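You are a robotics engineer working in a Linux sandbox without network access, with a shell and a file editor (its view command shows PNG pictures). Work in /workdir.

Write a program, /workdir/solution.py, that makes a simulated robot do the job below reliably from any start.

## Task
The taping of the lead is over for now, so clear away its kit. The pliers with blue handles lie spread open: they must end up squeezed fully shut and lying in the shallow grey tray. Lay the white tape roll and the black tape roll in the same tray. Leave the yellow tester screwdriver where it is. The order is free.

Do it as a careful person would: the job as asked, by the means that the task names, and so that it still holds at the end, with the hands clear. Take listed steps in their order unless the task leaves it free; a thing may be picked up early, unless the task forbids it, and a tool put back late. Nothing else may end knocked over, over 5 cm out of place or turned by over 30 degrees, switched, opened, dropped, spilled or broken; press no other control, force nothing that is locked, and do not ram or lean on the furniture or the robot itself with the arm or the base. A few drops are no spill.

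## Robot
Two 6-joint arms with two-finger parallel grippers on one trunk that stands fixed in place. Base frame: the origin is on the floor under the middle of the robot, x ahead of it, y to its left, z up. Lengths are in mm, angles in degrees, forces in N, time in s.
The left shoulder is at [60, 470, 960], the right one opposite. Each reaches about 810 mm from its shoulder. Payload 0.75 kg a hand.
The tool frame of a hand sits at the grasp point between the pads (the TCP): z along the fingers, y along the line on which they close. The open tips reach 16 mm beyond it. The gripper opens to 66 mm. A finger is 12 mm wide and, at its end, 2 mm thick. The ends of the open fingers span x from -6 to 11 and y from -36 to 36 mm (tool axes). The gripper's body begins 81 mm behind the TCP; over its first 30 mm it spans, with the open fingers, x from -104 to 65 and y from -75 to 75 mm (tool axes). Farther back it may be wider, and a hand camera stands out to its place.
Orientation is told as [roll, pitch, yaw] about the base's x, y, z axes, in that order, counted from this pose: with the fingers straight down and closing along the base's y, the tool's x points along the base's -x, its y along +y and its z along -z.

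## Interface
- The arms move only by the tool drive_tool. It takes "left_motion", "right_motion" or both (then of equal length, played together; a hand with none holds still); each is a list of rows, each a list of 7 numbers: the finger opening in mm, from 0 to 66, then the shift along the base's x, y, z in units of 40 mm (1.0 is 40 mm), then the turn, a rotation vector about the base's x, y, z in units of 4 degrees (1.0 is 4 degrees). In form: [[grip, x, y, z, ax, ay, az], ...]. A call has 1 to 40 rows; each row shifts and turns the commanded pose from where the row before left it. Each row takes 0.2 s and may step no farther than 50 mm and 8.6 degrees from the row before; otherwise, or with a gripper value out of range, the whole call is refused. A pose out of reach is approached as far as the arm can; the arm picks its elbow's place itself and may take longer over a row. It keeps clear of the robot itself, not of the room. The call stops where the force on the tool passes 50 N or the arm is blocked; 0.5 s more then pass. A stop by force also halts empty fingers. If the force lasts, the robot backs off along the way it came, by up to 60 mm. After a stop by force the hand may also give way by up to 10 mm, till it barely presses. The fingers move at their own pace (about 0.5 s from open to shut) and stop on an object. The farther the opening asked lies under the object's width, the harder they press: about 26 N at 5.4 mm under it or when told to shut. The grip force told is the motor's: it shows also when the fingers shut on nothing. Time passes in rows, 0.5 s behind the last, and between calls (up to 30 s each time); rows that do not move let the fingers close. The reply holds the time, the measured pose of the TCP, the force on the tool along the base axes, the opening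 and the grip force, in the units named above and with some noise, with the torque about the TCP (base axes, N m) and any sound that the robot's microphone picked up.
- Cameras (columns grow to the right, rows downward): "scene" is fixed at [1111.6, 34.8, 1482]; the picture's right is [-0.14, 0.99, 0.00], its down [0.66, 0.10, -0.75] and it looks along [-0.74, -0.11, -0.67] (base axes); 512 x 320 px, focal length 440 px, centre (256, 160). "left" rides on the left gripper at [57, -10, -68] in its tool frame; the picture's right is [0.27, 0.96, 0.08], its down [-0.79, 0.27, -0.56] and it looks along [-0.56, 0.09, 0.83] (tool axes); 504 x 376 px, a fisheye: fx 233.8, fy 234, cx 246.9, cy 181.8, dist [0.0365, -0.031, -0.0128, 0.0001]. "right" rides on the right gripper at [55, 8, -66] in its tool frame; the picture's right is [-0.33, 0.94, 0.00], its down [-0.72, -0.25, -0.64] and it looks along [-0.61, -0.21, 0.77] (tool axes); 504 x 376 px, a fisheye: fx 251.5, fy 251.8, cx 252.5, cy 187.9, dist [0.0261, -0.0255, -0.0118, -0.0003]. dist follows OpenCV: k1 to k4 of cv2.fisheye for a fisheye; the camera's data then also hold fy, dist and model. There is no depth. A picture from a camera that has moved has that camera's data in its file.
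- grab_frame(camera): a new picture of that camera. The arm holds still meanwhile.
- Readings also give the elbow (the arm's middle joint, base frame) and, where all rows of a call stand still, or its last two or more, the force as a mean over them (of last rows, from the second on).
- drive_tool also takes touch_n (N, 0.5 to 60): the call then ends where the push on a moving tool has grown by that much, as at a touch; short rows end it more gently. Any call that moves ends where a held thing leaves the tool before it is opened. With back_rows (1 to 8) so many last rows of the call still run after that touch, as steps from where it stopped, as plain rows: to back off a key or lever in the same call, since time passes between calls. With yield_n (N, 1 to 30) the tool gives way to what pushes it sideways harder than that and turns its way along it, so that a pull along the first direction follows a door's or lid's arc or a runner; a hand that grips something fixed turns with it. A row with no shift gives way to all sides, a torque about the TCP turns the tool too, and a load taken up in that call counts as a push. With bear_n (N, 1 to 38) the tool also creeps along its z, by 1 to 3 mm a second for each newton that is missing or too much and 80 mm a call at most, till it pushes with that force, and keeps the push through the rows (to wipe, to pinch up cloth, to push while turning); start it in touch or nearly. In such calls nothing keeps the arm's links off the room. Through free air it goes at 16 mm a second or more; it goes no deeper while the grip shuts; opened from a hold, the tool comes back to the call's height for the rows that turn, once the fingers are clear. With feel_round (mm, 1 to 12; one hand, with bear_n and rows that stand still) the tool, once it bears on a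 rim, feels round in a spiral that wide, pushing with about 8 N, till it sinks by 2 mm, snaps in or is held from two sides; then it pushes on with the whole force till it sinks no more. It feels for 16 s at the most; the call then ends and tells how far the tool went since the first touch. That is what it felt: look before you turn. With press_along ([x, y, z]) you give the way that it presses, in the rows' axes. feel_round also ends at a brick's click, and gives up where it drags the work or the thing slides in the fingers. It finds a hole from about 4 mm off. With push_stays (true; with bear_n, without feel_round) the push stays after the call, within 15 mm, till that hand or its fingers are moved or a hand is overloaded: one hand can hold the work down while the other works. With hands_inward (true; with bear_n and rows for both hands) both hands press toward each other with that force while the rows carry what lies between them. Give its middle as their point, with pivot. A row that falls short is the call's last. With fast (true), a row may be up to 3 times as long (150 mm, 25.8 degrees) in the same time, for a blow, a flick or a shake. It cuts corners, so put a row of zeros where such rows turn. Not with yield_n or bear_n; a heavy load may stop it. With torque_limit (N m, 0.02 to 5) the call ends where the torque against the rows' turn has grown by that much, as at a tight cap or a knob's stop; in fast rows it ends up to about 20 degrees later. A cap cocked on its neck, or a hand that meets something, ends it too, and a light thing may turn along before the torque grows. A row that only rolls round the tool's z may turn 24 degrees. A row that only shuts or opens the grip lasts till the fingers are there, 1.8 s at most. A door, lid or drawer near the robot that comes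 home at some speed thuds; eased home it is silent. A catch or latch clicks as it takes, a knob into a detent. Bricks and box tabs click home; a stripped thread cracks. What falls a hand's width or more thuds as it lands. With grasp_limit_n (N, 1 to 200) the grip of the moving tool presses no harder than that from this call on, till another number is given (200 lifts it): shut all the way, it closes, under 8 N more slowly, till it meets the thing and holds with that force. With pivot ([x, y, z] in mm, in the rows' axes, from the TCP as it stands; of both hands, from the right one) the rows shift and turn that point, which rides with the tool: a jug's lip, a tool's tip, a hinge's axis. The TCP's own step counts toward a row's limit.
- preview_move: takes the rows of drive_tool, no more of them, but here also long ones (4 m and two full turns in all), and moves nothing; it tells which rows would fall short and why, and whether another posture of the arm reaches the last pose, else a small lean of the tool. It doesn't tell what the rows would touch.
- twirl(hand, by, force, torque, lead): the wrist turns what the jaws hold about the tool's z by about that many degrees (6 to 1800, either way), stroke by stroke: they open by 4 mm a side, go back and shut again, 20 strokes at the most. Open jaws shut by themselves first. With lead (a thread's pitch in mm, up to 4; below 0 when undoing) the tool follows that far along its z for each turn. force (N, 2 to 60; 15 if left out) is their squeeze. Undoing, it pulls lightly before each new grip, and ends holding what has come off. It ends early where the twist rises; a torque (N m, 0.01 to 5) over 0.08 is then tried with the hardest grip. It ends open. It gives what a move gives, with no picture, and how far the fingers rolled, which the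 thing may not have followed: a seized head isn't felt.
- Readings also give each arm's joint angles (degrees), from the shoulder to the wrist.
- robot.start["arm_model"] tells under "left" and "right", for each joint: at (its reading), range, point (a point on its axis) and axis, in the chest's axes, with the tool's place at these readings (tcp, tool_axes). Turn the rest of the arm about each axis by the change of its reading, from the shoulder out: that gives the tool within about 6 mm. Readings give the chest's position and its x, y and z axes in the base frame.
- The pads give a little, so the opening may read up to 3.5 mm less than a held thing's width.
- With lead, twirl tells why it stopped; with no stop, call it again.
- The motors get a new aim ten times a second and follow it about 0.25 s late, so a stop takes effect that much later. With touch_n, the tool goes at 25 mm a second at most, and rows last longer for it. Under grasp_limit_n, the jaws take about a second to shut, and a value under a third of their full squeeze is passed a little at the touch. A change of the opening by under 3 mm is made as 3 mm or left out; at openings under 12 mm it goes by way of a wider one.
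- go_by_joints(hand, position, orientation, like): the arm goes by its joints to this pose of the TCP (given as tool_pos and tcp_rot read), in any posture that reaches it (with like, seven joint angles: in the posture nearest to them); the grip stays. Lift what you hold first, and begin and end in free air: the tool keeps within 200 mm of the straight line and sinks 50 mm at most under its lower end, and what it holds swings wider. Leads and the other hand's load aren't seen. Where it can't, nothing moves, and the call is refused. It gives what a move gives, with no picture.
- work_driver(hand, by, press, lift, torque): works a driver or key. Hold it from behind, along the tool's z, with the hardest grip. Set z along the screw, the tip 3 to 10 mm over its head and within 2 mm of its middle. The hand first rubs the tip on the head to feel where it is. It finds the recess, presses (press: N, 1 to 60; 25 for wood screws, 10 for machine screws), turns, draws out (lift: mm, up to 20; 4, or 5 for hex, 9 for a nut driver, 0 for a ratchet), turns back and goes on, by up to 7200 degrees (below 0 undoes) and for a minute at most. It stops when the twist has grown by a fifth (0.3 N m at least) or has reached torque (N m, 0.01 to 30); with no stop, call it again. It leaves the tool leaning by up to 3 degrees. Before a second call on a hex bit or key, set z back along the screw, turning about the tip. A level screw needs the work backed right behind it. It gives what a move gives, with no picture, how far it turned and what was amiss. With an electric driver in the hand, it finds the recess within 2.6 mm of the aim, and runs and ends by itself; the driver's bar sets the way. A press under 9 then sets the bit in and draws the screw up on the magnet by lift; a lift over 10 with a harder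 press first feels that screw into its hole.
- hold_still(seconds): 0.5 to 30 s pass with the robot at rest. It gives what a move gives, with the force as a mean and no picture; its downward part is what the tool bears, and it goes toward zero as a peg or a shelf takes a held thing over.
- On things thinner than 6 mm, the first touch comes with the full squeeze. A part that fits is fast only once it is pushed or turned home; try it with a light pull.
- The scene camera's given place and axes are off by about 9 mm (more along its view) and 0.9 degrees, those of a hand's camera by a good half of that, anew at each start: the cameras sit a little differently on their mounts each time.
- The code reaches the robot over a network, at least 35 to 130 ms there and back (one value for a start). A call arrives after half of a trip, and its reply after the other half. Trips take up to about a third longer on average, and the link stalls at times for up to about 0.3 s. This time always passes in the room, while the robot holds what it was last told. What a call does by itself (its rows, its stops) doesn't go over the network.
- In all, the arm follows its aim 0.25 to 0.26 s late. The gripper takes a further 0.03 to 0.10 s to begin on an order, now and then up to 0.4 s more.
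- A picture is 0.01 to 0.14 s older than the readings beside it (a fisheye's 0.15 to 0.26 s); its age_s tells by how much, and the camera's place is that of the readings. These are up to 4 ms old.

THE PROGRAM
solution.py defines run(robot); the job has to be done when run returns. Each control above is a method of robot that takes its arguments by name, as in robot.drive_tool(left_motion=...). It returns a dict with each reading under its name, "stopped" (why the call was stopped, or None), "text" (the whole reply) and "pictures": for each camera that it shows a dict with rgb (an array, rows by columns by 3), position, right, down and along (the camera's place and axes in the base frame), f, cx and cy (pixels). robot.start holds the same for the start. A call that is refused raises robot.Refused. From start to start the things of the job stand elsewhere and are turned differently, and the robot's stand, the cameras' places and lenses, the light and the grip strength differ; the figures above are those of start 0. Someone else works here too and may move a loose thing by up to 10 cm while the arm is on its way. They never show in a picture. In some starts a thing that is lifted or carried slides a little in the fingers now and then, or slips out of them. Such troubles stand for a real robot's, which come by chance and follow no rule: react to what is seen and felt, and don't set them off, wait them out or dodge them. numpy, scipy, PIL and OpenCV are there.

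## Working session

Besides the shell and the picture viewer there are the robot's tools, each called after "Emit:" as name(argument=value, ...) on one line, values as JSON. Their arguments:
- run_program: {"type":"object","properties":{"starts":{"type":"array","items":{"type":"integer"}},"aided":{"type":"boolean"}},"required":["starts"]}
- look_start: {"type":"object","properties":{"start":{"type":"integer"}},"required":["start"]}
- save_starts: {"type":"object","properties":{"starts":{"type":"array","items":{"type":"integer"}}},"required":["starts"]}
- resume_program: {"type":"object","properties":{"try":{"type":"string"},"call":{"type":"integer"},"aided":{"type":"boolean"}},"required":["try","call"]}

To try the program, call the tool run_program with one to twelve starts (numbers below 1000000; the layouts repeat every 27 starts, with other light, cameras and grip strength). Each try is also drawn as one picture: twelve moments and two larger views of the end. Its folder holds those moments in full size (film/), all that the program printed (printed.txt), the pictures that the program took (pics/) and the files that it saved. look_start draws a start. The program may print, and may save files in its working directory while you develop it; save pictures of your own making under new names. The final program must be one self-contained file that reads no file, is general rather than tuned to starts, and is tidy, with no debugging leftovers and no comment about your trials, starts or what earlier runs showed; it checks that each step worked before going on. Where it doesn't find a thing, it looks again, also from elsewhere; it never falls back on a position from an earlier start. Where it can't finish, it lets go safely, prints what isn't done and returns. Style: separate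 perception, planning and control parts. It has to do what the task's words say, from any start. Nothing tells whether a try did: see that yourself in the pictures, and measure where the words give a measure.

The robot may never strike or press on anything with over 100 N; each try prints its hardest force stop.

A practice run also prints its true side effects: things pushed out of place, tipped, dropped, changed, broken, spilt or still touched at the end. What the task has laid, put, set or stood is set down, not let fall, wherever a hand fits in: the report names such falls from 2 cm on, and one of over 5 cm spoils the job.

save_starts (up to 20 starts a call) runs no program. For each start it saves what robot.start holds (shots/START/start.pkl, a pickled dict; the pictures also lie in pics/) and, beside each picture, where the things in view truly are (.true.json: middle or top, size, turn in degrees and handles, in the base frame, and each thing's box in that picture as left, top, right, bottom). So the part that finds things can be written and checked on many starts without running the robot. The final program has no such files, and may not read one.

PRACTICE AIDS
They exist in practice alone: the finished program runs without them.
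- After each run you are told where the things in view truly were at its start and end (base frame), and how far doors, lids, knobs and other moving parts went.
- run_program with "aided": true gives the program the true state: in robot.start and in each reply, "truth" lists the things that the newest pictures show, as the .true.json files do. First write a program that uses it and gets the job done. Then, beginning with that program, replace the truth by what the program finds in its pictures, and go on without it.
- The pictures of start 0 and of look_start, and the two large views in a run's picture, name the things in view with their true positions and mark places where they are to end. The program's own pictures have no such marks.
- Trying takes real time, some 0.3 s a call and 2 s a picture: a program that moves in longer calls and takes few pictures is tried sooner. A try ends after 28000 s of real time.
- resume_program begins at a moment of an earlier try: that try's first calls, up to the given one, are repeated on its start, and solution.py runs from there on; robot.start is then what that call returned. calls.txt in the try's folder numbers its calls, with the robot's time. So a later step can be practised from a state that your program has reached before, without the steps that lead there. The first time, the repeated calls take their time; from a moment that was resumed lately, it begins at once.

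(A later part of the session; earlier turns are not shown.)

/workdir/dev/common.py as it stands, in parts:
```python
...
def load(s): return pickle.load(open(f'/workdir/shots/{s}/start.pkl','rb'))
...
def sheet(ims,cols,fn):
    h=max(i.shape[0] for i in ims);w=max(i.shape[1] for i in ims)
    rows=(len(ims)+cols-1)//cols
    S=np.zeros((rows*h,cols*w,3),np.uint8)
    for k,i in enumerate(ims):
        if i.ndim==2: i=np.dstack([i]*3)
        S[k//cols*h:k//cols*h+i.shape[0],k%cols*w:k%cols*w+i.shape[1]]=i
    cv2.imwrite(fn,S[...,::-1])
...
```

```bash
cd /workdir && cat src/e_plan.py src/f_control.py
```

```text
# ======================================================================================
# Planning
# ======================================================================================

CARRY_HEIGHT = 42.0     # of a carried thing's underside over the bench: well over the tray's rim
# The gripper's body in the tool frame.
HAND_BODY = np.array([*product((-25, 25), (-75, -40, 0, 40, 75), (-81, -111)),
                      *product((-104, -65), (-28, 28), (-81, -130))], float)


def beyond(value, limit, unit):
    """A cost that grows with the square of how far a value passes its limit."""
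    return (np.maximum(value - limit, 0.0) / unit) ** 2


class Kinematics:
    """One arm with its elbow up. Its joints: swing, shoulder lift, elbow bend and the wrist's three."""

    TOOL_ON_STRAIGHT_WRIST = turn("y", 90.0)

    def __init__(self, model, chest):
        shoulder, elbow, wrist = np.array(model["point"])[[1, 3, 5]]
        self.shoulder = shoulder + chest
        self.upper, self.fore = length(elbow - shoulder), length(wrist - elbow)
        self.hand = length(model["tcp"] - wrist)

    def wrist(self, position, rotation):
        """The wrist's middle, from the shoulder."""
        return position - self.hand * rotation[..., 2] - self.shoulder

    def joints(self, position, rotation):
        wrist = self.wrist(position, rotation)
        span = length(wrist)
        at_shoulder, at_wrist = (np.degrees(np.arccos(np.clip((a * a + span ** 2 - b * b) / (2 * a * span), -1, 1)))
                                 for a, b in ((self.upper, self.fore), (self.fore, self.upper)))
        swing, rise = bearing(wrist), np.degrees(np.arcsin(wrist[..., 2] / span))
        bent = turn("y", rise - at_wrist) @ turn("z", -swing) @ rotation @ self.TOOL_ON_STRAIGHT_WRIST.T
        return np.stack([swing, rise + at_shoulder, at_shoulder + at_wrist,
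                         np.degrees(np.arctan2(bent[..., 1, 0], -bent[..., 2, 0])),
                         np.degrees(np.arccos(np.clip(bent[..., 0, 0], -1, 1))),
                         np.degrees(np.arctan2(bent[..., 0, 1], bent[..., 0, 2]))], axis=-1)

    def pose(self, joints):
        upper = turn("z", joints[0]) @ turn("y", -joints[1])
        fore = upper @ turn("y", joints[2])
        tool = fore @ turn("x", joints[3]) @ turn("y", joints[4]) @ turn("x", joints[5])
        position = self.shoulder + self.upper * upper[:, 0] + self.fore * fore[:, 0] + self.hand * tool[:, 0]
        return position, tool @ self.TOOL_ON_STRAIGHT_WRIST

    def strain(self, position, rotation):
        """0 for an easy pose, more near full stretch, a straight wrist or a joint's end; inf past them."""
        swing, lift, bend, roll, pitch, twist = np.moveaxis(self.joints(position, rotation), -1, 0)
        spare = self.upper + self.fore - length(self.wrist(position, rotation))
        cost = (beyond(-spare, -45, 15) + beyond(-pitch, -28, 8) + beyond(-lift, -18, 5)
                + beyond(abs(roll), 35, 20) + beyond(abs(twist), 120, 30))
        possible = ((spare > 5) & (lift > 12) & (bend < 155) & (pitch > 12) & (pitch < 120)
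                    & (abs(swing) < 120) & (abs(roll) < 85) & (abs(twist) < 167))
        return np.where(possible, cost, np.inf)

    def way(self, start, end, shares):
        """Poses between two: round the shoulder, at an even climb, never through the twist's dead end."""
        def unfold(position, rotation):
            wrist = self.wrist(position, rotation)
            local = Rotation.from_matrix(turn("z", -bearing(wrist)) @ rotation @ FINGERS_DOWN)
            return np.r_[bearing(wrist), length(wrist[:2]), position[2], local.as_euler("XYZ", degrees=True)]

        first, last = unfold(*start), unfold(*end)
        swing, radius, z, *angles = (first + np.outer(shares, last - first)).T
        rotations = (turn("z", swing) @ turn("x", angles[0]) @ turn("y", angles[1]) @ turn("z", angles[2])
                     @ FINGERS_DOWN)
        xy = self.shoulder[:2] + radius[:, None] * heading(swing) + self.hand * rotations[:, :2, 2]
        return at_height(xy, z), rotations


@dataclass(frozen=True)
class Hold:
    """The tool's pose in the frame of the thing that it holds."""
    offset: np.ndarray
    rotation: np.ndarray

    @classmethod
    def astride(cls, thing, flip, pitch, cant):
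        """The pads on both sides of the thing's middle, the lowest fingertip on the ground."""
        rotation = turn("z", flip) @ turn("x", cant) @ turn("y", -pitch) @ FINGERS_DOWN
        tips = np.array(list(product(FINGER_OUTLINE[2:4, 0], (-FULL_OPENING / 2, FULL_OPENING / 2), [TIP_REACH])))
        height = -np.min(tips @ rotation[2])
        depth = (thing.height / 2 - height - PAD_MIDDLE * rotation[2, 0]) / rotation[2, 2]
        return cls(at_height(-rotation @ [PAD_MIDDLE, 0.0, depth], height), rotation)

    @classmethod
    def of(cls, thing, position, rotation):
        spin = turn("z", -thing.yaw)
        return cls(spin @ (position - thing.middle), spin @ rotation)

    def pose(self, middle, yaw):
        spin = turn("z", yaw)
        return middle + spin @ self.offset, spin @ self.rotation

    def carried(self, thing, position, rotation):
        """The thing where it is when the tool has this pose."""
        spin = rotation @ self.rotation.T
        return replace(thing, middle=position - spin @ self.offset, yaw=float(bearing(spin[:, 0])))


class Surroundings:
    """What a hand has to keep off: the tray's walls, other things, unknown clutter, the robot's own deck."""

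    STEP, REACH = 2.0, 600.0
    CLUTTER_HEIGHT = 75.0
    DECK_FRONT, DECK_TOP = 100.0, -40.0     # from a shoulder

    def __init__(self, tray, thing, others, views):
        self.tray, self.bench = tray, tray.middle[2]
        self.grid = level_grid((tray.middle + thing.middle) / 2, self.REACH, self.STEP, self.bench)
        room = tray.room(self.grid)
        low = (np.abs(room + tray.WALL / 2) < tray.WALL / 2 + 0.5) | self._covered_by(others)
        self.low_gap = self._gap_to(low)
        self.bare, compared = bare_bench(views, self.grid)
        explained = (self._gap_to(low | self._covered_by([thing])) < 18) | (room > 0)
        self.clutter = ndimage.binary_opening(compared & ~self.bare & ~explained, iterations=6)
        self.clutter_gap = self._gap_to(self.clutter)

    def _covered_by(self, things):
        mask = np.zeros(self.grid.shape[:2], np.uint8)
        for thing in things:
            for centre, radius in zip(*thing.discs()):
                cv2.circle(mask, self._cells(centre).tolist(), round(radius / self.STEP), 1, -1)
        return mask > 0

    def _gap_to(self, mask):
        return np.minimum(self.STEP * cv2.distanceTransform((~mask).astype(np.uint8), cv2.DIST_L2, 5), self.REACH)

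    def _cells(self, points):
        cells = np.rint((points[..., :2] - self.grid[0, 0, :2]) / self.STEP).astype(int)
        return np.clip(cells, 0, len(self.grid) - 1)

    def read(self, chart, points):
        cells = self._cells(points)
        return chart[cells[..., 1], cells[..., 0]]

    def hand_cost(self, arm, position, rotation, opening):
        """How tightly the hand fits at these poses."""
        camera = arm.eye.seat - 8 * arm.eye.seat_axes[2] + 16 * np.vstack([np.eye(3), -np.eye(3)])
        shape = np.vstack([finger_corners(opening, -1), finger_corners(opening, 1), camera, HAND_BODY])
        points = position[:, None] + shape @ np.swapaxes(rotation, -1, -2)
        height = points[..., 2] - self.bench
        from_deck = points - arm.kinematics.shoulder - [self.DECK_FRONT, 0.0, self.DECK_TOP]
        low = np.maximum(self.read(self.low_gap, points), 2 * (height - self.tray.height))
        clutter = np.maximum(self.read(self.clutter_gap, points), height - self.CLUTTER_HEIGHT)
        deck = from_deck[..., [0, 2]].max(axis=-1)
        return (beyond(-low.min(axis=1), -12, 2) + beyond(-deck.min(axis=1), -15, 2)
                + beyond(-clutter.min(axis=1), -15, 5) + 0.5 * np.sum(np.minimum(low, clutter) < 1, axis=1)
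                + beyond(-height[:, -len(camera) - len(HAND_BODY):].min(axis=1), -22, 3))

    def tray_spots(self, thing):
        """Places and turns in which the thing lies free in the tray, and how tight each is."""
        ticks = [np.arange(-(half // 6), half // 6 + 1) * 6 for half in self.tray.size / 2 - 25]
        local = at_height(np.array(list(product(*ticks))), self.tray.WALL)
        middles = self.tray.middle + local @ turn("z", self.tray.yaw).T
        yaws = self.tray.yaw + np.arange(0, 360, 15 if isinstance(thing, Roll) else 5)
        return self._spots(thing, middles, yaws, np.minimum(self.low_gap, self.tray.room(self.grid)), 4)

    def bench_spots(self, thing):
        """The same for bare bench, where a thing can be put down on its way."""
        gap = np.minimum(self.low_gap, self._gap_to(~ndimage.binary_closing(self.bare, iterations=5)))
        return self._spots(thing, self.grid[::8, ::8][gap[::8, ::8] > 40], np.arange(0, 360, 15), gap, 15)

    def _spots(self, thing, middles, yaws, gap, least):
        centres, radii = replace(thing, middle=np.zeros(3), yaw=0.0).discs()
        turned = centres @ np.swapaxes(turn("z", yaws), -1, -2)
        room = np.array([np.min(self.read(gap, middles[:, None] + discs) - radii, axis=1) for discs in turned])
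        which_yaw, which_middle = np.nonzero(room > least)
        return middles[which_middle], yaws[which_yaw], beyond(-room[room > least], -17, 3)


def grip_width(thing):
    """About what the fingers read when they hold the thing (the pliers shut)."""
    return 2 * thing.radius if isinstance(thing, Roll) else 36 * thing.scale


def cheapest(arm, hold, middles, yaws, costs, surroundings, opening):
    """The best of these poses of the thing for this hold: its whole cost, middle and yaw."""
    positions, rotations = hold.pose(middles, yaws)
    costs = costs + np.maximum(arm.strain(positions, rotations), arm.strain(positions + CARRY_HEIGHT * UP, rotations))
    order = np.argsort(costs)
    best = (np.inf, None, None)
    for batch in np.array_split(order, 1 + len(order) // 600):
        if len(batch) == 0 or costs[batch[0]] >= best[0]:
            break
        totals = costs[batch] + surroundings.hand_cost(arm, positions[batch], rotations[batch], opening)
        if totals.min() < best[0]:
            winner = batch[totals.argmin()]
            best = (totals.min(), middles[winner], yaws[winner])
    return best


@dataclass(frozen=True)
class Transfer:
    cost: float
    arm: "Arm"
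    hold: Hold
    pick_yaw: float
    goal: "Roll | Pliers"


def release_opening(width):
    return min(width + 10.0, FULL_OPENING)


def plan_transfer(arm, thing, spots, surroundings):
    """The easiest way for this arm to bring the thing to one of the spots; None if it can't."""
    middles, yaws, tightness = spots
    if isinstance(thing, Roll):
        pick_yaws, grips = np.arange(0.0, 360.0, 10.0), product([0], range(-20, 45, 5), [0])
    else:
        pick_yaws, grips = np.array([thing.yaw]), product([0, 180], range(-25, 40, 5), range(-12, 13, 3))

    def awkwardness(grip):
        flip, pitch, cant = grip
        return flip / 360 + (pitch / 15) ** 2 + (cant / 3) ** 2

    best = None
    for grip in sorted(grips, key=awkwardness):
        hold = Hold.astride(thing, *grip)
        cost, _, pick_yaw = cheapest(arm, hold, np.tile(thing.middle, (len(pick_yaws), 1)), pick_yaws,
                                     awkwardness(grip), surroundings, FULL_OPENING)
        if cost < (best.cost if best else np.inf):
            cost, middle, yaw = cheapest(arm, hold, middles, yaws, cost + tightness, surroundings,
                                         release_opening(grip_width(thing)))
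            if cost < (best.cost if best else np.inf):
                best = Transfer(cost, arm, hold, pick_yaw, replace(thing, middle=middle, yaw=yaw))
    return best


def viewing_pose(arm, target, height, swing=0.0):
    """A pose from which the hand's camera has the target in clear sight, swung so many mm to the side."""
    away = target - arm.kinematics.shoulder
    distance = length(away[:2])
    direction = bearing(away) + np.degrees(swing / distance)
    radii, pitches = np.array(list(product(range(200, 700, 10), range(-20, 25, 5)))).T
    positions = at_height(arm.kinematics.shoulder[:2] + radii[:, None] * heading(direction), target[2] + height)
    rotations = turn("z", direction) @ turn("y", -pitches) @ FINGERS_DOWN
    sight = np.einsum("nij,ni->nj", rotations, target - positions) - arm.eye.seat
    off_fingers = np.degrees(np.arctan2(-sight[:, 0], sight[:, 2]))
    cost = (arm.strain(positions, rotations) + ((off_fingers - 17) / 6) ** 2 + (pitches / 12) ** 2
            + beyond(arm.kinematics.shoulder[0] - positions[:, 0], -190, 15))
    return positions[cost.argmin()], rotations[cost.argmin()]


def arm_balls(kinematics, position, rotation):
    """Balls that cover an arm up to its gripper's body: centres and their radius."""
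    swing, lift = kinematics.joints(position, rotation)[:2]
    elbow = kinematics.shoulder + kinematics.upper * (turn("z", swing) @ turn("y", -lift))[:, 0]
    corners = [kinematics.shoulder - 40 * UP, elbow, position - kinematics.hand * rotation[:, 2],
               position - 100 * rotation[:, 2]]
    return np.vstack([np.linspace(a, b, 12) for a, b in zip(corners, corners[1:])]), 45.0


def resting_pose(kinematics, height, eye, watched):
    """A pose close to the shoulder in which the arm hides the least of the watched points from eye."""
    outward = np.sign(kinematics.shoulder[1])
    poses = [(at_height(kinematics.shoulder[:2] + 230 * heading(outward * swing), height),
              turn("z", outward * swing) @ FINGERS_DOWN) for swing in (10, 35, -15)]

    def hidden(pose):
        centres, radius = arm_balls(kinematics, *pose)
        return render_balls(np.vstack([centres, pose[0] + 50 * UP]), 2 * radius, eye, watched, 10.0).mean()

    return min(poses, key=lambda pose: round(hidden(pose), 2))


# ======================================================================================
# Control
# ======================================================================================

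class JointLag:
    """How far each soft joint rests behind its command: a sag, and friction against its last motion."""

    def __init__(self):
        friction = np.array([0.1, 1.1, 0.35, 0.15, 0.15, 0.2])
        self.state = np.stack([np.zeros(6), friction], axis=1)
        self.doubt = np.array([np.diag([0.5, 0.3 * value]) ** 2 for value in friction])
        self.limits = (0.3 * friction, 2.5 * friction)

    def expected(self, directions):
        return self.state[:, 0] + directions * self.state[:, 1]

    def learn(self, directions, lags, travel):
        """One step of a Kalman filter for each joint that was driven."""
        self.doubt += np.diag([0.08 + 0.003 * travel, 0.02 + 0.0005 * travel]) ** 2
        for joint in np.flatnonzero(directions):
            row, doubt = np.array([1.0, directions[joint]]), self.doubt[joint]
            gain = doubt @ row / (row @ doubt @ row + 0.08 ** 2)
            self.state[joint] += gain * (lags[joint] - row @ self.state[joint])
            self.doubt[joint] = doubt - np.outer(gain, row @ doubt)
        self.state[:, 1] = np.clip(self.state[:, 1], *self.limits)


class Arm:
    """One arm. Its poses are the true ones as far as its camera has found them."""

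    def __init__(self, robot, name, bench):
        self.robot, self.name = robot, name
        self.kinematics = Kinematics(robot.start["arm_model"][name], np.array(robot.start["chest position"]))
        self._note(robot.start)
        picture = robot.start["pictures"][name]
        self.eye = HandEye(picture, self.position, self.read_rotation, bench)
        self.eye.take_in(picture, self.width)
        self.lag = JointLag()
        self.command = self.joints
        self.opening = FULL_OPENING

    def _note(self, reply):
        self.position = np.array(reply[f"{self.name}_tool_pos"], float)
        angles = reply[f"{self.name}_tcp_rot"]
        self.read_rotation = Rotation.from_euler("xyz", angles, degrees=True).as_matrix() @ FINGERS_DOWN
        self.joints = self.kinematics.joints(self.position, self.read_rotation)
        self.width = reply[f"{self.name}_width"]
        self.force = np.array(reply[f"{self.name}_wrist_force"], float)

    @property
    def rotation(self):
        return from_rotvec(self.eye.skew) @ self.read_rotation

    def _as_read(self, rotation):
        return from_rotvec(-self.eye.skew) @ rotation

    def strain(self, position, rotation):
        return self.kinematics.strain(position, self._as_read(rotation))

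    def look(self):
        return self.eye.take_in(self.robot.grab_frame(camera=self.name)["pictures"][self.name], self.width)

    def _drive(self, commands, rest=1):
        """Send joint commands as rows, then stand still for some; False if the call was stopped."""
        rows = []
        poses = [self.kinematics.pose(joints) for joints in [self.command, *commands]]
        for (position, rotation), (next_position, next_rotation) in zip(poses, poses[1:]):
            shift, spin = next_position - position, to_rotvec(next_rotation @ rotation.T)
            parts = int(max(length(shift) / 48, length(spin) / 8.3)) + 1
            rows += [[self.opening, *(shift / parts / 40), *(spin / parts / 4)]] * parts
        rows = np.array(rows + [[self.opening] + [0.0] * 6] * rest).tolist()
        for first in range(0, len(rows), 40):
            reply = self.robot.drive_tool(**{f"{self.name}_motion": rows[first:first + 40]})
            self._note(reply)
            if reply["stopped"]:
                print(f"{self.name} arm: {reply['stopped']}")
                self.command = self.joints
                return False
        self.command = [self.command, *commands][-1]
        return True

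    def _lead(self, aims, start):
        """Commands that run ahead of the aims by each joint's lag, and the joints' last directions."""
        commands, directions, mark, lead = [], np.zeros(6), start, self.command - start
        for aim in aims:
            moving = np.abs(aim - mark) > 0.06
            directions, mark = np.where(moving, np.sign(aim - mark), directions), np.where(moving, aim, mark)
            commands.append(aim + np.where(directions == 0, lead, self.lag.expected(directions)))
        return commands, directions

    def move(self, position, rotation=None, pace=30.0, within=6.0):
        """Go to a pose at so many mm a row, correcting till it is near enough; False if stopped."""
        goal = (position, self.read_rotation if rotation is None else self._as_read(rotation))
        for _ in range(4):
            here = (self.position, self.read_rotation)
            positions, rotations = self.kinematics.way(here, goal, np.linspace(0, 1, 9))
            travel = length(np.diff(positions, axis=0)).sum()
            spin = length(to_rotvec(rotations[1:] @ np.swapaxes(rotations[:-1], 1, 2))).sum()
            count = int(1.4 * max(travel, 4.5 * spin) / pace) + 1 + (travel > 6)
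            shares = np.arange(1, count + 1) / count
            eased = shares - 0.4 * np.sin(2 * np.pi * shares) / (2 * np.pi)
            aims = self.kinematics.joints(*self.kinematics.way(here, goal, eased))
            commands, directions = self._lead(aims, self.joints)
            if not self._drive(commands):
                return False
            if np.abs(self.command - self.joints).max() > 6:
                self.command = self.joints + self.lag.expected(directions)      # the rows fell short
            else:
                self.lag.learn(directions, self.command - self.joints, travel + 2 * spin)
            askew = length(to_rotvec(goal[1] @ self.read_rotation.T))
            if length((position - self.position) * [1, 1, 0.6]) < within and askew < 1 + within / 3:
                break
        return True

    def lower(self, position, rotation, overshoot=9.0):
        """Sink to a pose and a little past it, till something bears the hand; then ease off.

        Returns how far above the pose the hand came to rest.
        """
        rotation = self._as_read(rotation)
        aim, joints = self.position, self.joints
        heights = [(aim[2], aim[2])]
        while aim[2] > position[2] - overshoot:
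            aim = at_height(aim + 0.6 * (position - self.position), aim[2] - 2.5)
            before, joints = joints, self.kinematics.joints(aim, rotation)
            if not self._drive(self._lead([joints], before)[0], rest=0):
                break
            heights.append((aim[2], self.position[2]))
            if len(heights) > 2 and heights[-3][1] - self.position[2] < 1.5 and self.position[2] - aim[2] > 3.5:
                break
        self._drive([self.joints + self.lag.expected(np.array([0, -0.7, 0, 0, 0, 0]))], rest=0)
        return self.position[2] - position[2]

    def rise_to(self, z, pace=20.0):
        """Go straight up, drawing in toward the shoulder only as far as the arm's reach demands."""
        if z <= self.position[2]:
            return True
        inward = at_height(heading(bearing(self.kinematics.shoulder - self.position)), 0.0)
        goals = at_height(self.position, z) + np.arange(0, 150, 3)[:, None] * inward
        spans = length(self.kinematics.wrist(goals, self.read_rotation))
        return self.move(goals[np.argmax(spans < self.kinematics.upper + self.kinematics.fore - 4)], pace=pace)

    def set_fingers(self, opening):
        self.opening = float(opening)
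        self._drive([], rest=3)
```

```bash
cd /workdir && diff dev/sol.py solution.py; cat dev/common.py dev/t4.py; ls runs/008_start1 runs/008_start1/film; cat runs/008_start1/log.txt | head -150
```

```text
1093a1094,1125
> import pickle
> def run(robot):
>     T=robot.start['truth'];f=open('log.txt','w')
>     tr=[t for t in T if t['name']=='bench tray' and 'top' not in t][0];z0=tr['foot_top_z'][0]
>     rolls=sorted([t for t in T if t['name']=='insulating tape roll'],key=lambda t:t['size'][0])
>     h='left' if rolls[0]['centre'][1]>-200 else 'right'
>     arms={n:Arm(robot,n,z0+40) for n in HANDS};a=arms[h];out=[]
>     od=a._drive
>     def dr(c,rest=1):
>         r=od(c,rest);print('   ',len(c),a.position.round(1),a.force,(a.command-a.joints).round(2),a.width,file=f);return r
>     a._drive=dr
>     def look(tag):
>         d=robot.grab_frame(camera=h);v=a.eye.take_in(d['pictures'][h],a.width);out.append((tag,d['pictures'][h],v.position,v.axes,v.clear>0,a.eye.bench,d['truth']));print(tag,a.eye.bench-z0,a.eye.skew,file=f)
>     def mv(p,R,**k): print('move',p.round(1),file=f);a.move(p,R,**k)
>     eye=robot.start['pictures']['scene']['position']
>     o=arms['left' if h=='right' else 'right'];o.move(*resting_pose(o.kinematics,max(z0+250,1020),eye,level_grid(tr['centre'],300,50,z0)))
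>     tray=Tray(at_height(tr['centre'],z0),tr['yaw']+90,np.array(tr['size'][1::-1]))
>     for sw in (-35,35): mv(*viewing_pose(a,tray.middle,210,sw));look('tray')
>     R=[Roll(n,at_height(t['centre'],z0),t['size'][0]/2) for n,t in zip(Roll.LOOKS,rolls)]
>     for i in (0,1):
>         r=R[i]
>         for sw in (-30,30): mv(*viewing_pose(a,r.middle,150,sw));look('high')
>         S=Surroundings(replace(tray,middle=at_height(tray.middle,a.eye.bench)),r,[R[1-i]],a.eye.views)
>         im=np.dstack([S.bare*120,np.exp(top_view(a.eye.views[-1],a.eye.views[-1].light,S.grid)[0]),S.clutter*255]);cv2.imwrite(f'clutter{i}.png',im.astype(np.uint8))
>         m,y,c=S.tray_spots(r);P=plan_transfer(a,r,(m,y,c+.01*length(m-r.middle)),S);print(P,file=f)
>         p,Rt=P.hold.pose(at_height(r.middle,a.eye.bench),P.pick_yaw)
>         mv(p+70*UP,Rt);look('mid');mv(p+28*UP,Rt,within=1.2);look('hover')
>         print('lower',p,file=f);print('rest',a.lower(p,Rt),file=f);a.set_fingers(0);mv(p+42*UP,Rt,pace=12,within=3);look('held')
>         p,Rt=P.hold.pose(P.goal.middle,P.goal.yaw);mv(p+39*UP,Rt,pace=18,within=2);look('held')
>         print('lower',p,file=f);print('rest',a.lower(p,Rt),file=f);a.set_fingers(a.width+10);a.rise_to(z0+60);a.rise_to(z0+120);look('placed');R[i]=P.goal
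>     mv(*viewing_pose(a,tray.middle,180));look('end')
>     pickle.dump(out,open('views.pkl','wb'));f.close()
import pickle,json,glob,numpy as np,cv2,os
def load(s): return pickle.load(open(f'/workdir/shots/{s}/start.pkl','rb'))
def truth(s):
    out=[];seen=set()
    for c in ['scene','left','right']:
        for t in json.load(open(f'/workdir/shots/{s}/pics/000_{c}.true.json'))['things']:
            k=(t['name'],str(t.get('centre',t.get('top'))))
            if k not in seen: seen.add(k); out.append(t)
    return out
def sheet(ims,cols,fn):
    h=max(i.shape[0] for i in ims);w=max(i.shape[1] for i in ims)
    rows=(len(ims)+cols-1)//cols
    S=np.zeros((rows*h,cols*w,3),np.uint8)
    for k,i in enumerate(ims):
        if i.ndim==2: i=np.dstack([i]*3)
        S[k//cols*h:k//cols*h+i.shape[0],k%cols*w:k%cols*w+i.shape[1]]=i
    cv2.imwrite(fn,S[...,::-1])
from scipy.spatial.transform import Rotation as Rot
np.set_printoptions(precision=2,suppress=True,linewidth=200)
D0=np.diag([-1.,1,-1])
def proj(p,X):
    R=np.array([p['right'],p['down'],p['along']]);v=(X-p['position'])@R.T
    if p.get('model')=='fisheye':
        r=np.hypot(v[...,0],v[...,1])+1e-9;t=np.arctan2(r,v[...,2]);k=p['dist'];t2=t*t
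        s=t*(1+t2*(k[0]+t2*(k[1]+t2*(k[2]+t2*k[3]))))/r
    else: s=1/v[...,2]
    return np.stack([p['f']*s*v[...,0]+p['cx'],p.get('fy',p['f'])*s*v[...,1]+p['cy']],-1)
def ortho(p,c,yaw,xr,yr,res):
    xs=np.arange(xr[0],xr[1],res);ys=np.arange(yr[1],yr[0],-res);X,Y=np.meshgrid(xs,ys)
    a=np.radians(yaw);P=np.stack([c[0]+X*np.cos(a)-Y*np.sin(a),c[1]+X*np.sin(a)+Y*np.cos(a),0*X+c[2]],-1)
    uv=proj(p,P).astype(np.float32)
    return cv2.remap(p['rgb'],uv[...,0],uv[...,1],cv2.INTER_CUBIC)
def find(T,name): return [t for t in T if t['name']==name and 'top' not in t]
def toolpose(d,h): return np.array(d[h+'_tool_pos']),Rot.from_euler('xyz',d[h+'_tcp_rot'],degrees=True).as_matrix()@D0
def rays(p,uv):
    uv=np.asarray(uv,float);x=(uv[...,0]-p['cx'])/p['f'];y=(uv[...,1]-p['cy'])/p.get('fy',p['f'])
    if p.get('model')=='fisheye':
        td=np.hypot(x,y)+1e-9;t=td.copy();k=p['dist']
        for _ in range(12): t2=t*t;t=np.minimum(td/(1+t2*(k[0]+t2*(k[1]+t2*(k[2]+t2*k[3])))),1.3)
        v=np.stack([x/td*np.sin(t),y/td*np.sin(t),np.cos(t)],-1)
    else: v=np.stack([x,y,x*0+1],-1);v/=np.linalg.norm(v,axis=-1,keepdims=True)
    return v@np.array([p['right'],p['down'],p['along']])
from common import *
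from sol import *
import sys,time
from multiprocessing import Pool
def sceneview(d):
    v=View(d['pictures']['scene'])
    for h in HANDS:
        p,R=toolpose(d,h);sh=np.array([60,470 if h=='left' else -470,960.]);el=np.array(d[h+'_elbow']);w=p-200*R[:,2]
        v.hide_balls(np.linspace(sh,el,12),42);v.hide_balls(np.linspace(el,w,12),42);v.hide_balls(np.linspace(w,p-100*R[:,2],4),50)
        v.hide_hull(p+np.array(list(product((-104,65),(-75,75),(-81,-120))))@R.T)
        for side in (-1,1): v.hide_hull(p+finger_corners(d[h+'_width'],side,5)@R.T)
    return v
def one(s):
    d=load(s);T=truth(s);v=sceneview(d);tr=find(T,'bench tray')[0];z=tr['foot_top_z'][0]
    near=v.position+v.axes[2]*(z-v.position[2])/v.axes[2,2]
    t0=time.time();t=find_tray(v,near,550);t1=time.time();p=find_pliers(v,near,600);t2=time.time()
    o=f'{s} '
    off=np.zeros(2)
    if t: off=t.middle[:2]-tr['centre'][:2];o+=f'T {t.score:.2f} {t.in_sight:.2f} {off.round()} {wrap(t.yaw-tr["yaw"]-90,180):.0f} {(t.size-tr["size"][1::-1]).round()}'
    else: o+='T NONE'
    P=find(T,'combination pliers');H=find(T,'pliers handle')
    if p and P and H: o+=f' P {p.score:.2f} {(p.middle[:2]-p.GRIP*p.scale*heading(p.yaw)-H[0]["pivot"][:2]-off).round()} {wrap(p.yaw-P[0]["yaw"]-12.5):.0f} {P[0]["size"][0]/p.scale:.0f} {p.spread:.0f}'
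    else: o+=' P NONE'
    for n,r in zip(Roll.LOOKS,sorted(find(T,'insulating tape roll'),key=lambda r:r['size'][0])):
        F=find_rolls(v,n,at_height(tr['centre'],z),500)
        g=[f for f in F if length(f.middle[:2]-off-r['centre'][:2])<22];b=[f for f in F if length(f.middle[:2]-off-r['centre'][:2])>=22]
        o+=f' {n[0]} '+(f'{g[0].score:.2f} {2*g[0].radius-r["size"][0]:.0f}' if g else 'NONE')+(f' ({b[0].score:.2f})' if b else '')
    return o+(' %.1f %.1f %.1f'%(t1-t0,t2-t1,time.time()-t2) if s<3 else '')
if __name__=='__main__':
    for o in Pool(2).imap(one,range(int(sys.argv[1]),int(sys.argv[2]))): print(o)
runs/008_start1:
calls.txt
clutter0.png
clutter1.png
film
film.png
log.txt
pics
printed.txt
solution.py
views.pkl

runs/008_start1/film:
00_0s.png
01_15s.png
02_26s.png
03_38s.png
04_52s.png
05_64s.png
06_71s.png
07_83s.png
08_94s.png
09_111s.png
10_125s.png
11_132s.png
move [287.5 -30.9 895. ]
    15 [287.5 -29.2 891.3] [ 11.1 -22.4  -1.2] [-0.62  1.57  0.52  1.29 -0.66 -0.69] 65.9
tray 0.5355386170640486 [-1.21952142  0.16307304  2.29455321]
move [344.   -1.2 895. ]
    4 [338.4  -2.9 893.2] [-11.6  18.5  -2.4] [-0.25 -0.67 -0.42  1.41 -0.42 -0.78] 65.9
tray 1.0993410507992394 [-1.2548194   0.05423469  2.46276163]
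move [334.1 138.5 835. ]
    9 [335.7 138.9 841.4] [ 11.7 -14.8  -3.6] [-0.56  0.67  0.34  1.7  -0.86 -1.72] 65.9
high 0.10617250212101226 [-0.74718574 -0.03990484  3.221185  ]
move [376.2 178.4 835. ]
    4 [374.2 178.6 834.7] [ 2.6 -3.7  6.2] [-0.4  -1.6  -0.16  1.32 -0.55 -1.22] 65.9
high 0.6127552492006316 [-0.73490783  0.02071651  3.2188384 ]
Transfer(cost=np.float64(1.6520535657624373), arm=<<run_path>.Arm object at 0x7fd5591b9160>, hold=Hold(offset=array([ 2.5,  0. , 16. ]), rotation=array([[-1.,  0.,  0.],
       [ 0.,  1.,  0.],
       [ 0.,  0., -1.]])), pick_yaw=np.float64(0.0), goal=Roll(name='white roll', middle=array([323.42120024, -11.55015921, 688.61275525]), radius=23.0, yaw=np.float64(261.0), glow=0.0, score=0.0))
move [368.5 147.  771.6]
    11 [366.6 148.4 770.4] [-10.5  11.7   4.4] [-0.15 -1.93 -1.92  0.22  0.4  -0.55] 65.9
mid 0.508037268544399 [-1.10395877  0.29330481  3.37904132]
move [368.5 147.  729.6]
    3 [366.9 147.4 727.9] [-9.9  9.6  5.9] [ 0.18 -1.85 -2.23 -0.17  0.75  0.14] 65.9
    1 [370.6 144.7 731.1] [-5.3  4.2 -6.6] [ 0.09  0.42 -1.58  0.13  0.64 -0.19] 65.9
    1 [368.3 148.  729. ] [10.1 -9.6 -9.5] [-0.14  0.44 -0.83  0.05  0.66 -0.21] 65.9
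hover 0.08928279321366972 [-1.1532113   0.20373836  3.13885451]
lower [368.5        147.         701.61275525]
    1 [367.2 148.  726.9] [-8.4  7.7  5.4] [-0.08 -2.03 -2.08  0.02  0.67 -0.05] 65.9
    1 [367.  148.  723.8] [-11.    9.9   5.9] [-0.08 -2.05 -2.3   0.12  0.8  -0.11] 65.9
    1 [367.6 147.6 721.5] [-10.9  11.2   5.1] [-0.06 -2.06 -2.27  0.11  0.62 -0.1 ] 65.9
    1 [367.6 147.5 719.5] [-10.5  11.4   7.3] [-0.04 -2.27 -2.58  0.11  0.86 -0.08] 65.9
    1 [367.8 147.1 717.3] [-10.7  10.7   6.8] [ 0.   -2.33 -2.64  0.12  0.86 -0.04] 65.9
    1 [368.  146.9 714.8] [-10.4  10.5   5.8] [ 0.03 -2.33 -2.65  0.12  0.87 -0.  ] 65.9
    1 [368.1 146.8 712.4] [-10.7  11.1   6.8] [ 0.04 -2.32 -2.59  0.22  0.75 -0.08] 65.9
    1 [368.2 146.9 709.4] [-11.   10.    6.9] [ 0.08 -2.22 -2.53  0.12  0.72  0.04] 65.9
    1 [368.1 147.1 707.7] [-10.5   9.9   6.5] [ 0.06 -2.4  -2.71  0.22  0.78 -0.06] 65.9
    1 [367.9 147.2 704.8] [-10.1  10.3   6.8] [ 0.09 -2.4  -2.82  0.22  0.9  -0.03] 65.9
    1 [368.8 146.7 702.6] [-10.5  10.2   7.9] [ 0.07 -2.36 -2.65  0.23  0.77 -0.05] 65.9
    1 [369.  146.7 701.1] [-8.3  8.4  8.3] [ 0.09 -2.48 -2.65  0.12  0.71 -0.06] 65.9
    1 [369.1 146.6 701.1] [-11.2  11.5  14.2] [ 0.07 -2.79 -2.61  0.13  0.38 -0.19] 65.5
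    1 [369.2 146.6 701.1] [-14.   15.   20.7] [ 0.05 -3.09 -2.58  0.14  0.04 -0.22] 65.5
    1 [369.1 146.6 701.1] [ 7.2 -9.5  3. ] [-0.   -1.51 -1.32  0.04  0.7  -0.13] 65.9
rest -0.5127552492006089
    0 [368.9 146.8 701.1] [ 9.2 -9.6  1. ] [ 0.   -1.55 -1.4   0.03  0.75 -0.13] 44.4
move [368.5 147.  743.6]
    6 [368.6 147.3 744.7] [ 11.4 -10.8  -9.2] [-0.05  0.31 -0.79  0.07  0.49  0.01] 44.4
held 0.1776313507971281 [-1.16443403  0.19483223  3.02051891]
move [323.  -14.  743.6]
    36 [321.4 -10.6 738.3] [-13.1  24.4   5. ] [-0.68 -0.88 -0.74  1.58 -1.07 -0.69] 44.4
    2 [322.3 -13.4 741.4] [ 14.3 -25.7  -8.3] [-0.76  2.13  1.35  1.96 -2.44 -1.62] 44.4
held 0.1776313507971281 [-1.16443403  0.19483223  3.02051891]
lower [323.03011408 -14.01938006 704.61275525]
    1 [322.4 -13.5 739.7] [ 11.6 -17.2  -8.8] [-0.76  1.8   0.77  2.06 -1.85 -1.74] 44.4
    1 [323.9 -16.6 737.7] [-11.4  23.3   5. ] [-0.63 -0.87 -0.37  1.78 -1.74 -1.4 ] 44.4
    1 [321.6 -12.6 734.1] [ 13.  -23.9  -9.6] [-0.56  2.06  1.17  1.69 -2.23 -1.19] 44.4
    1 [322.9 -14.9 732. ] [-10.7  20.5   6.2] [-0.53 -1.18 -1.17  1.69 -1.19 -1.25] 44.4
    1 [321.2 -11.1 724.8] [ 0.6 -1.8  3.5] [-0.48 -0.84  0.27  1.53 -1.33 -1.11] 44.4
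    1 [323.1 -15.2 726.6] [-13.   22.3   5.4] [-0.48 -0.92 -0.72  1.68 -1.27 -1.1 ] 44.4
    1 [321.3 -11.9 721.5] [ 3.  -7.2  4.5] [-0.46 -0.98  0.34  1.72 -1.81 -1.18] 44.4
    1 [324.1 -15.8 721.2] [-12.9  23.1   5.8] [-0.54 -0.76 -0.48  1.85 -1.48 -1.43] 44.4
    1 [322.3 -12.  714.5] [ 3.1 -7.3  3.2] [-0.53 -0.58  0.74  1.72 -1.95 -1.35] 44.4
    1 [323.7 -15.1 715.6] [-13.2  23.3   4.5] [-0.55 -1.   -1.1   1.83 -0.95 -1.63] 44.4
    1 [322.2 -12.3 710.8] [ 3.6 -6.9  3.2] [-0.57 -0.92  0.3   1.86 -1.7  -1.66] 44.4
    1 [323.6 -14.5 710.3] [-10.6  21.9   6.1] [-0.56 -1.01 -1.19  1.76 -1.09 -1.71] 44.4
    1 [322.8 -12.7 705.5] [ 3.5 -7.6  3.7] [-0.6  -0.95  0.17  1.77 -1.53 -1.64] 44.4
    1 [325.6 -17.8 705.3] [-12.5  22.8   6.4] [-0.64 -0.71 -0.56  1.79 -1.53 -1.6 ] 44.4
    1 [323.6 -14.3 704. ] [ 14.1 -24.3  -9.1] [-0.66  1.87  0.75  1.8  -1.57 -1.52] 44.4
    1 [323.4 -13.9 704.1] [ 10.9 -18.4   8.6] [-0.68 -1.4   0.56  1.8  -1.73 -1.55] 44.4
    1 [324.2 -17.1 704.2] [-9.8 21.7 14.3] [-0.63 -1.4  -0.62  1.83 -1.81 -1.52] 44.4
    1 [324.2 -17.2 704.2] [  9.2 -14.7   3.6] [-0.61 -0.42  0.25  1.82 -1.64 -1.43] 44.4
rest -0.41275524920058615
    0 [324.6 -17.4 704.3] [  8.7 -14.4   1.7] [-0.58 -0.45  0.2   1.65 -1.5  -1.32] 54.4
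    4 [324.  -16.4 745.7] [ 12.2 -23.1  -9.2] [-0.61  1.92  0.99  1.74 -1.55 -1.23] 54.4
    6 [326.5 -21.  808.9] [ 2.5 -4.6 -6.6] [-0.62  2.23  0.66  1.76 -1.82 -1.1 ] 54.4
placed 0.1776313507971281 [-1.16443403  0.19483223  3.02051891]
move [397.9 237.6 835. ]
    15 [397.4 238.4 841.5] [ 13.1 -10.9  -3.2] [-0.36  0.54  0.59  1.58 -1.32 -1.55] 54.4
high 0.30048388274190074 [-0.96108341 -0.23236897  3.15461396]
move [427.2 287.4 835. ]
    4 [425.  287.  829.4] [-15.    6.8   1. ] [-0.37 -1.5  -0.65  1.69 -0.69 -1.48] 54.4
high 0.9657360515814162 [-0.5343069  -0.28535738  2.968157  ]
Transfer(cost=np.float64(3.576574476489183), arm=<<run_path>.Arm object at 0x7fd5591b9160>, hold=Hold(offset=array([ 2.5,  0. , 16. ]), rotation=array([[-1.,  0.,  0.],
       [ 0.,  1.,  0.],
       [ 0.,  0., -1.]])), pick_yaw=np.float64(20.0), goal=Roll(name='black roll', middle=array([266.25856964, -41.69039249, 688.96573605]), radius=24.0, yaw=np.float64(381.0), glow=0.0, score=0.0))
move [429.3 254.9 772. ]
    11 [428.9 254.5 771.9] [-12.5   8.8   4.4] [-0.06 -1.83 -1.32  0.06 -0.34 -0.08] 54.4
mid 0.7855328169769109 [-1.13274961 -0.23203246  2.80198749]
move [429.3 254.9 730. ]
    3 [429.3 257.2 729.9] [-13.    6.7   7.4] [ 0.13 -2.01 -1.76  0.21  0.02 -0.02] 54.4
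    1 [428.5 255.9 729.5] [-12.1   8.2   5. ] [ 0.27 -2.17 -2.23 -0.46  0.89  0.17] 54.4
    1 [429.5 255.2 729.9] [-14.7   7.6   5.6] [-0.02 -2.03 -1.92  0.38  0.57 -0.62] 54.4
hover 0.5533283694703641 [-0.99511436 -0.22938788  2.71726792]
lower [429.34923155 254.85505036 701.96573605]
    1 [427.9 255.9 726.8] [ 5.  -2.2  4.8] [-0.18 -2.16 -1.04  0.49  0.22 -0.62] 54.4
    1 [430.5 253.9 725.9] [-10.9   7.1   6.8] [-0.01 -2.24 -2.07  0.04  0.1   0.09] 54.4
    1 [427.  256.  721.8] [ 5.2 -1.9  3.5] [ 0.01 -2.33 -1.42  0.04  0.56  0.12] 54.4
    1 [430.7 253.  720.5] [-13.8   7.6   5.5] [ 0.03 -2.28 -2.29  0.34  0.5  -0.1 ] 54.4
    1 [428.2 256.5 715.9] [ 4.6 -3.4  4.1] [ 0.06 -2.17 -1.34  0.35  0.72 -0.27] 54.4
    1 [432.5 254.2 714.1] [-13.4   8.9   5.2] [-0.16 -1.94 -1.94  0.11  0.49 -0.01] 54.4
    1 [426.5 257.8 710. ] [ 5.  -2.4  4. ] [-0.3  -2.16 -1.61  0.24  0.93 -0.23] 54.4
    1 [429.5 255.8 709.2] [-12.    7.2   5.6] [-0.29 -2.21 -2.54  0.04  0.99 -0.08] 54.4
    1 [432.  253.4 706.9] [-7.7  5.   6.1] [-0.24 -2.16 -2.36 -0.04  0.89 -0.16] 54.4
    1 [426.8 255.1 703. ] [ 4.9 -3.4  4.4] [-0.2  -2.1  -1.33  0.37  0.64 -0.34] 54.4
    1 [430.9 253.1 701.5] [-11.5   6.3   7.4] [ 0.08 -2.03 -2.18  0.22  0.57 -0.02] 54.4
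    1 [431.  253.5 701.3] [11.9 -7.1 10.1] [ 0.13 -2.37 -0.92  0.07  0.66  0.15] 54.4
    1 [431.  253.5 701.4] [11.1 -8.2 13. ] [ 0.12 -2.7  -0.89  0.17  0.51  0.06] 54.4
    1 [431.  253.4 701.4] [ 3.  -1.8  8.6] [-0.06 -1.74 -1.36  0.37  0.42 -0.55] 54.4
rest -0.5657360515814389
    0 [429.9 256.9 700.8] [ 7.2 -2.  10.9] [-0.31 -1.7  -1.46  0.09 -0.09 -0.37] 46.2
move [429.3 254.9 744. ]
    7 [425.5 257.  742.8] [ 4.9 -2.  -8.4] [ 0.01  0.22 -1.06 -0.25  0.25  0.3 ] 46.2
    1 [433.  251.5 745.8] [-4.   1.1 -6.1] [ 0.25  0.17 -1.67 -0.16  0.12  0.43] 46.2
    1 [431.2 253.7 745. ] [12.9 -9.  -9.5] [ 0.11  0.1  -0.81  0.23  0.66 -0.02] 46.2
held 0.2574130750487029 [-0.99006974 -0.36883791  2.65968871]
move [268.6 -40.8 744. ]
    28 [268.2 -35.9 736.4] [-8.8 24.5  4.7] [ 0.02 -1.64 -2.41 -0.8   0.98  0.42] 46.2
    2 [268.6 -41.4 742.1] [ 1.8 -5.3 -7.5] [ 0.13  1.13 -1.73 -1.05  0.59  0.61] 46.2
held 0.2574130750487029 [-0.99006974 -0.36883791  2.65968871]
lower [268.5925207  -40.79447262 704.96573605]
    1 [268.2 -41.8 740. ] [ 10.5 -26.9  -9. ] [ 0.29  0.92 -1.41 -1.09  0.72  0.51] 46.2
    1 [267.1 -39.3 737. ] [ 2.1 -8.1  4.7] [ 0.32 -2.02 -1.96 -1.    0.75  0.5 ] 46.2
    1 [267.4 -40.1 732.4] [-11.1  24.1   5.8] [ 0.37 -1.78 -2.73 -1.    0.84  0.85] 46.2
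    1 [267.4 -40.3 729.8] [-9.6 22.8  6. ] [ 0.44 -1.79 -2.79 -1.01  0.79  0.82] 46.2
    1 [268.7 -40.3 727.6] [-10.3  23.8   5.7] [ 0.37 -1.84 -2.83 -1.01  0.77  0.75] 46.2
    1 [268.6 -40.2 725.7] [-9.8 23.3  6.9] [ 0.36 -2.   -3.02 -1.01  0.82  0.74] 46.2
    1 [269.  -41.3 722.3] [-9.4 21.8  5.5] [ 0.35 -1.7  -2.59 -1.01  0.69  0.73] 46.2
    1 [268.7 -41.3 719. ] [-4.2  8.5  3.3] [ 0.36 -1.62 -1.77 -1.    0.87  0.74] 46.2
    1 [268.4 -40.  716.2] [-3.7  8.4  4.7] [ 0.32 -1.56 -1.73 -0.91  0.58  0.66] 46.2
    1 [268.9 -41.4 715.1] [-9.5 22.6  6. ] [ 0.31 -1.66 -2.46 -0.9   0.58  0.64] 46.2
    1 [269.1 -40.4 711.6] [ 2.4 -8.3  2.8] [ 0.32 -1.73 -1.99 -1.11  0.98  0.75] 46.2
    1 [268.6 -40.3 709.8] [-9.7 20.6  7. ] [ 0.29 -1.82 -2.85 -1.01  0.82  0.68] 46.2
    1 [268.7 -40.2 707.6] [-9.1 21.7  7.4] [ 0.26 -2.01 -3.19 -1.    1.07  0.65] 46.2
    1 [269.  -40.8 705.3] [-9.3 22.6  7.7] [ 0.24 -1.87 -2.86 -1.01  0.78  0.63] 46.2
    1 [269.4 -42.1 704.9] [-9.2 22.8  9.5] [ 0.22 -1.96 -2.59 -1.    0.62  0.6 ] 46.2
    1 [269.6 -42.3 704.9] [-1.7  6.7  9.4] [ 0.19 -2.08 -1.48 -0.99  0.31  0.57] 46.2
    1 [269.9 -43.3 704.1] [  5.  -15.    8.4] [ 0.18 -2.06 -1.05 -0.96  0.21  0.64] 46.2
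    1 [269.9 -43.3 703.9] [ 5.1 -9.6  5.3] [ 0.14 -1.17 -1.48 -0.96  0.48  0.6 ] 46.2
rest -1.065736051581439
    0 [269.9 -43.5 704.1] [ 0.4 -2.5 -1. ] [ 0.15 -1.24 -1.57 -0.95  0.61  0.61] 56.2
    4 [269.9 -44.2 746.5] [  9.3 -24.9  -8.1] [ 0.21  1.02 -0.95 -1.05  0.58  0.81] 56.2
    6 [269.6 -45.  804.5] [-0.8  4.5 -7.8] [ 0.2   1.24 -1.56 -0.84  0.48  0.83] 56.2
placed 0.2574130750487029 [-0.99006974 -0.36883791  2.65968871]
move [320.8 -25.7 865. ]
    19 [318.  -25.6 862.5] [-3.3  5.3 -9.1] [-0.33  2.11  0.41  1.27 -1.1  -0.39] 56.2
end 0.5748575461691416 [-1.31106823  0.47096188  2.59483171]
```

View /workdir/start0/pics/000_scene.png

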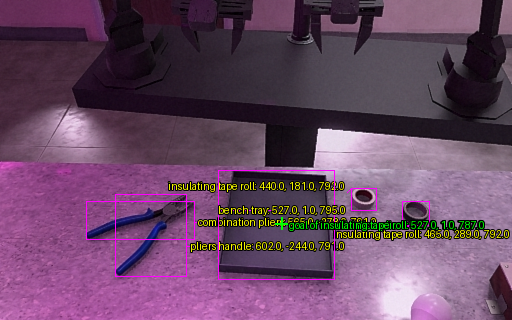

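```bash
cd /workdir/dev && export OMP_NUM_THREADS=1 OPENBLAS_NUM_THREADS=1 && cat > t7.py <<'E'
from common import *
ims=[]
for s in (1,3,6):
    for i in (0,1):
        im=cv2.imread(f'/workdir/runs/008_start{s}/clutter{i}.png')[...,::-1];ims.append(im[100:500,100:500])
sheet(ims,3,'/workdir/out/clut.png')
V=pickle.load(open('/workdir/runs/008_start1/views.pkl','rb'))
print([v[0] for v in V])
sheet([v[1]['rgb'] for v in V[1:]][:16],4,'/workdir/out/v8.png')
for t in V[-1][6]: print(t)
E
python t7.py
```

```text
['tray', 'tray', 'high', 'high', 'mid', 'hover', 'held', 'held', 'placed', 'high', 'high', 'mid', 'hover', 'held', 'held', 'placed', 'end']
{'name': 'pliers handle', 'centre': [479.0, -352.0, 692.0], 'moves': 'turns', 'axis': [0.0, 0.0, 1.0], 'pivot': [426.0, -321.0, 692.0], 'now': 25.0, 'shut_open': [0.0, 32.0]}
{'name': 'combination pliers', 'centre': [439.0, -373.0, 692.0], 'size': [203.0, 44.0, 14.0], 'yaw': -67.0, 'tilt': 0, 'foot_top_z': [685.0, 699.0]}
{'name': 'bench tray', 'top': [337.0, -64.0, 688.0], 'size': [182.0, 221.0], 'yaw': 96.0}
{'name': 'insulating tape roll', 'centre': [319.0, -16.0, 696.0], 'size': [46.0, 46.0, 16.0], 'yaw': -83.0, 'tilt': 0, 'foot_top_z': [688.0, 704.0]}
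{'name': 'insulating tape roll', 'centre': [264.0, -47.0, 696.0], 'size': [48.0, 48.0, 16.0], 'yaw': 115.0, 'tilt': 0, 'foot_top_z': [688.0, 704.0]}
{'name': 'bench tray', 'centre': [337.0, -64.0, 695.0], 'size': [194.0, 233.0, 21.0], 'yaw': 96.0, 'tilt': 0, 'foot_top_z': [685.0, 706.0]}
{'name': 'light bulb', 'centre': [565.0, 158.0, 711.0], 'size': [58.0, 58.0, 105.0], 'yaw': -121.0, 'tilt': 83, 'foot_top_z': [664.0, 757.0]}
{'name': 'hand lamp holder', 'centre': [612.0, 124.0, 704.0], 'size': [39.0, 39.0, 58.0], 'yaw': -121.0, 'tilt': 83, 'foot_top_z': [673.0, 734.0]}
{'name': 'socket one switch', 'centre': [494.0, 339.0, 746.0], 'handles': [[490.0, 339.0, 755.0]], 'moves': 'turns', 'axis': [-0.04, 1.0, 0.0], 'pivot': [497.0, 339.0, 738.0], 'now': -22.0, 'shut_open': [-22.0, 22.0]}
```

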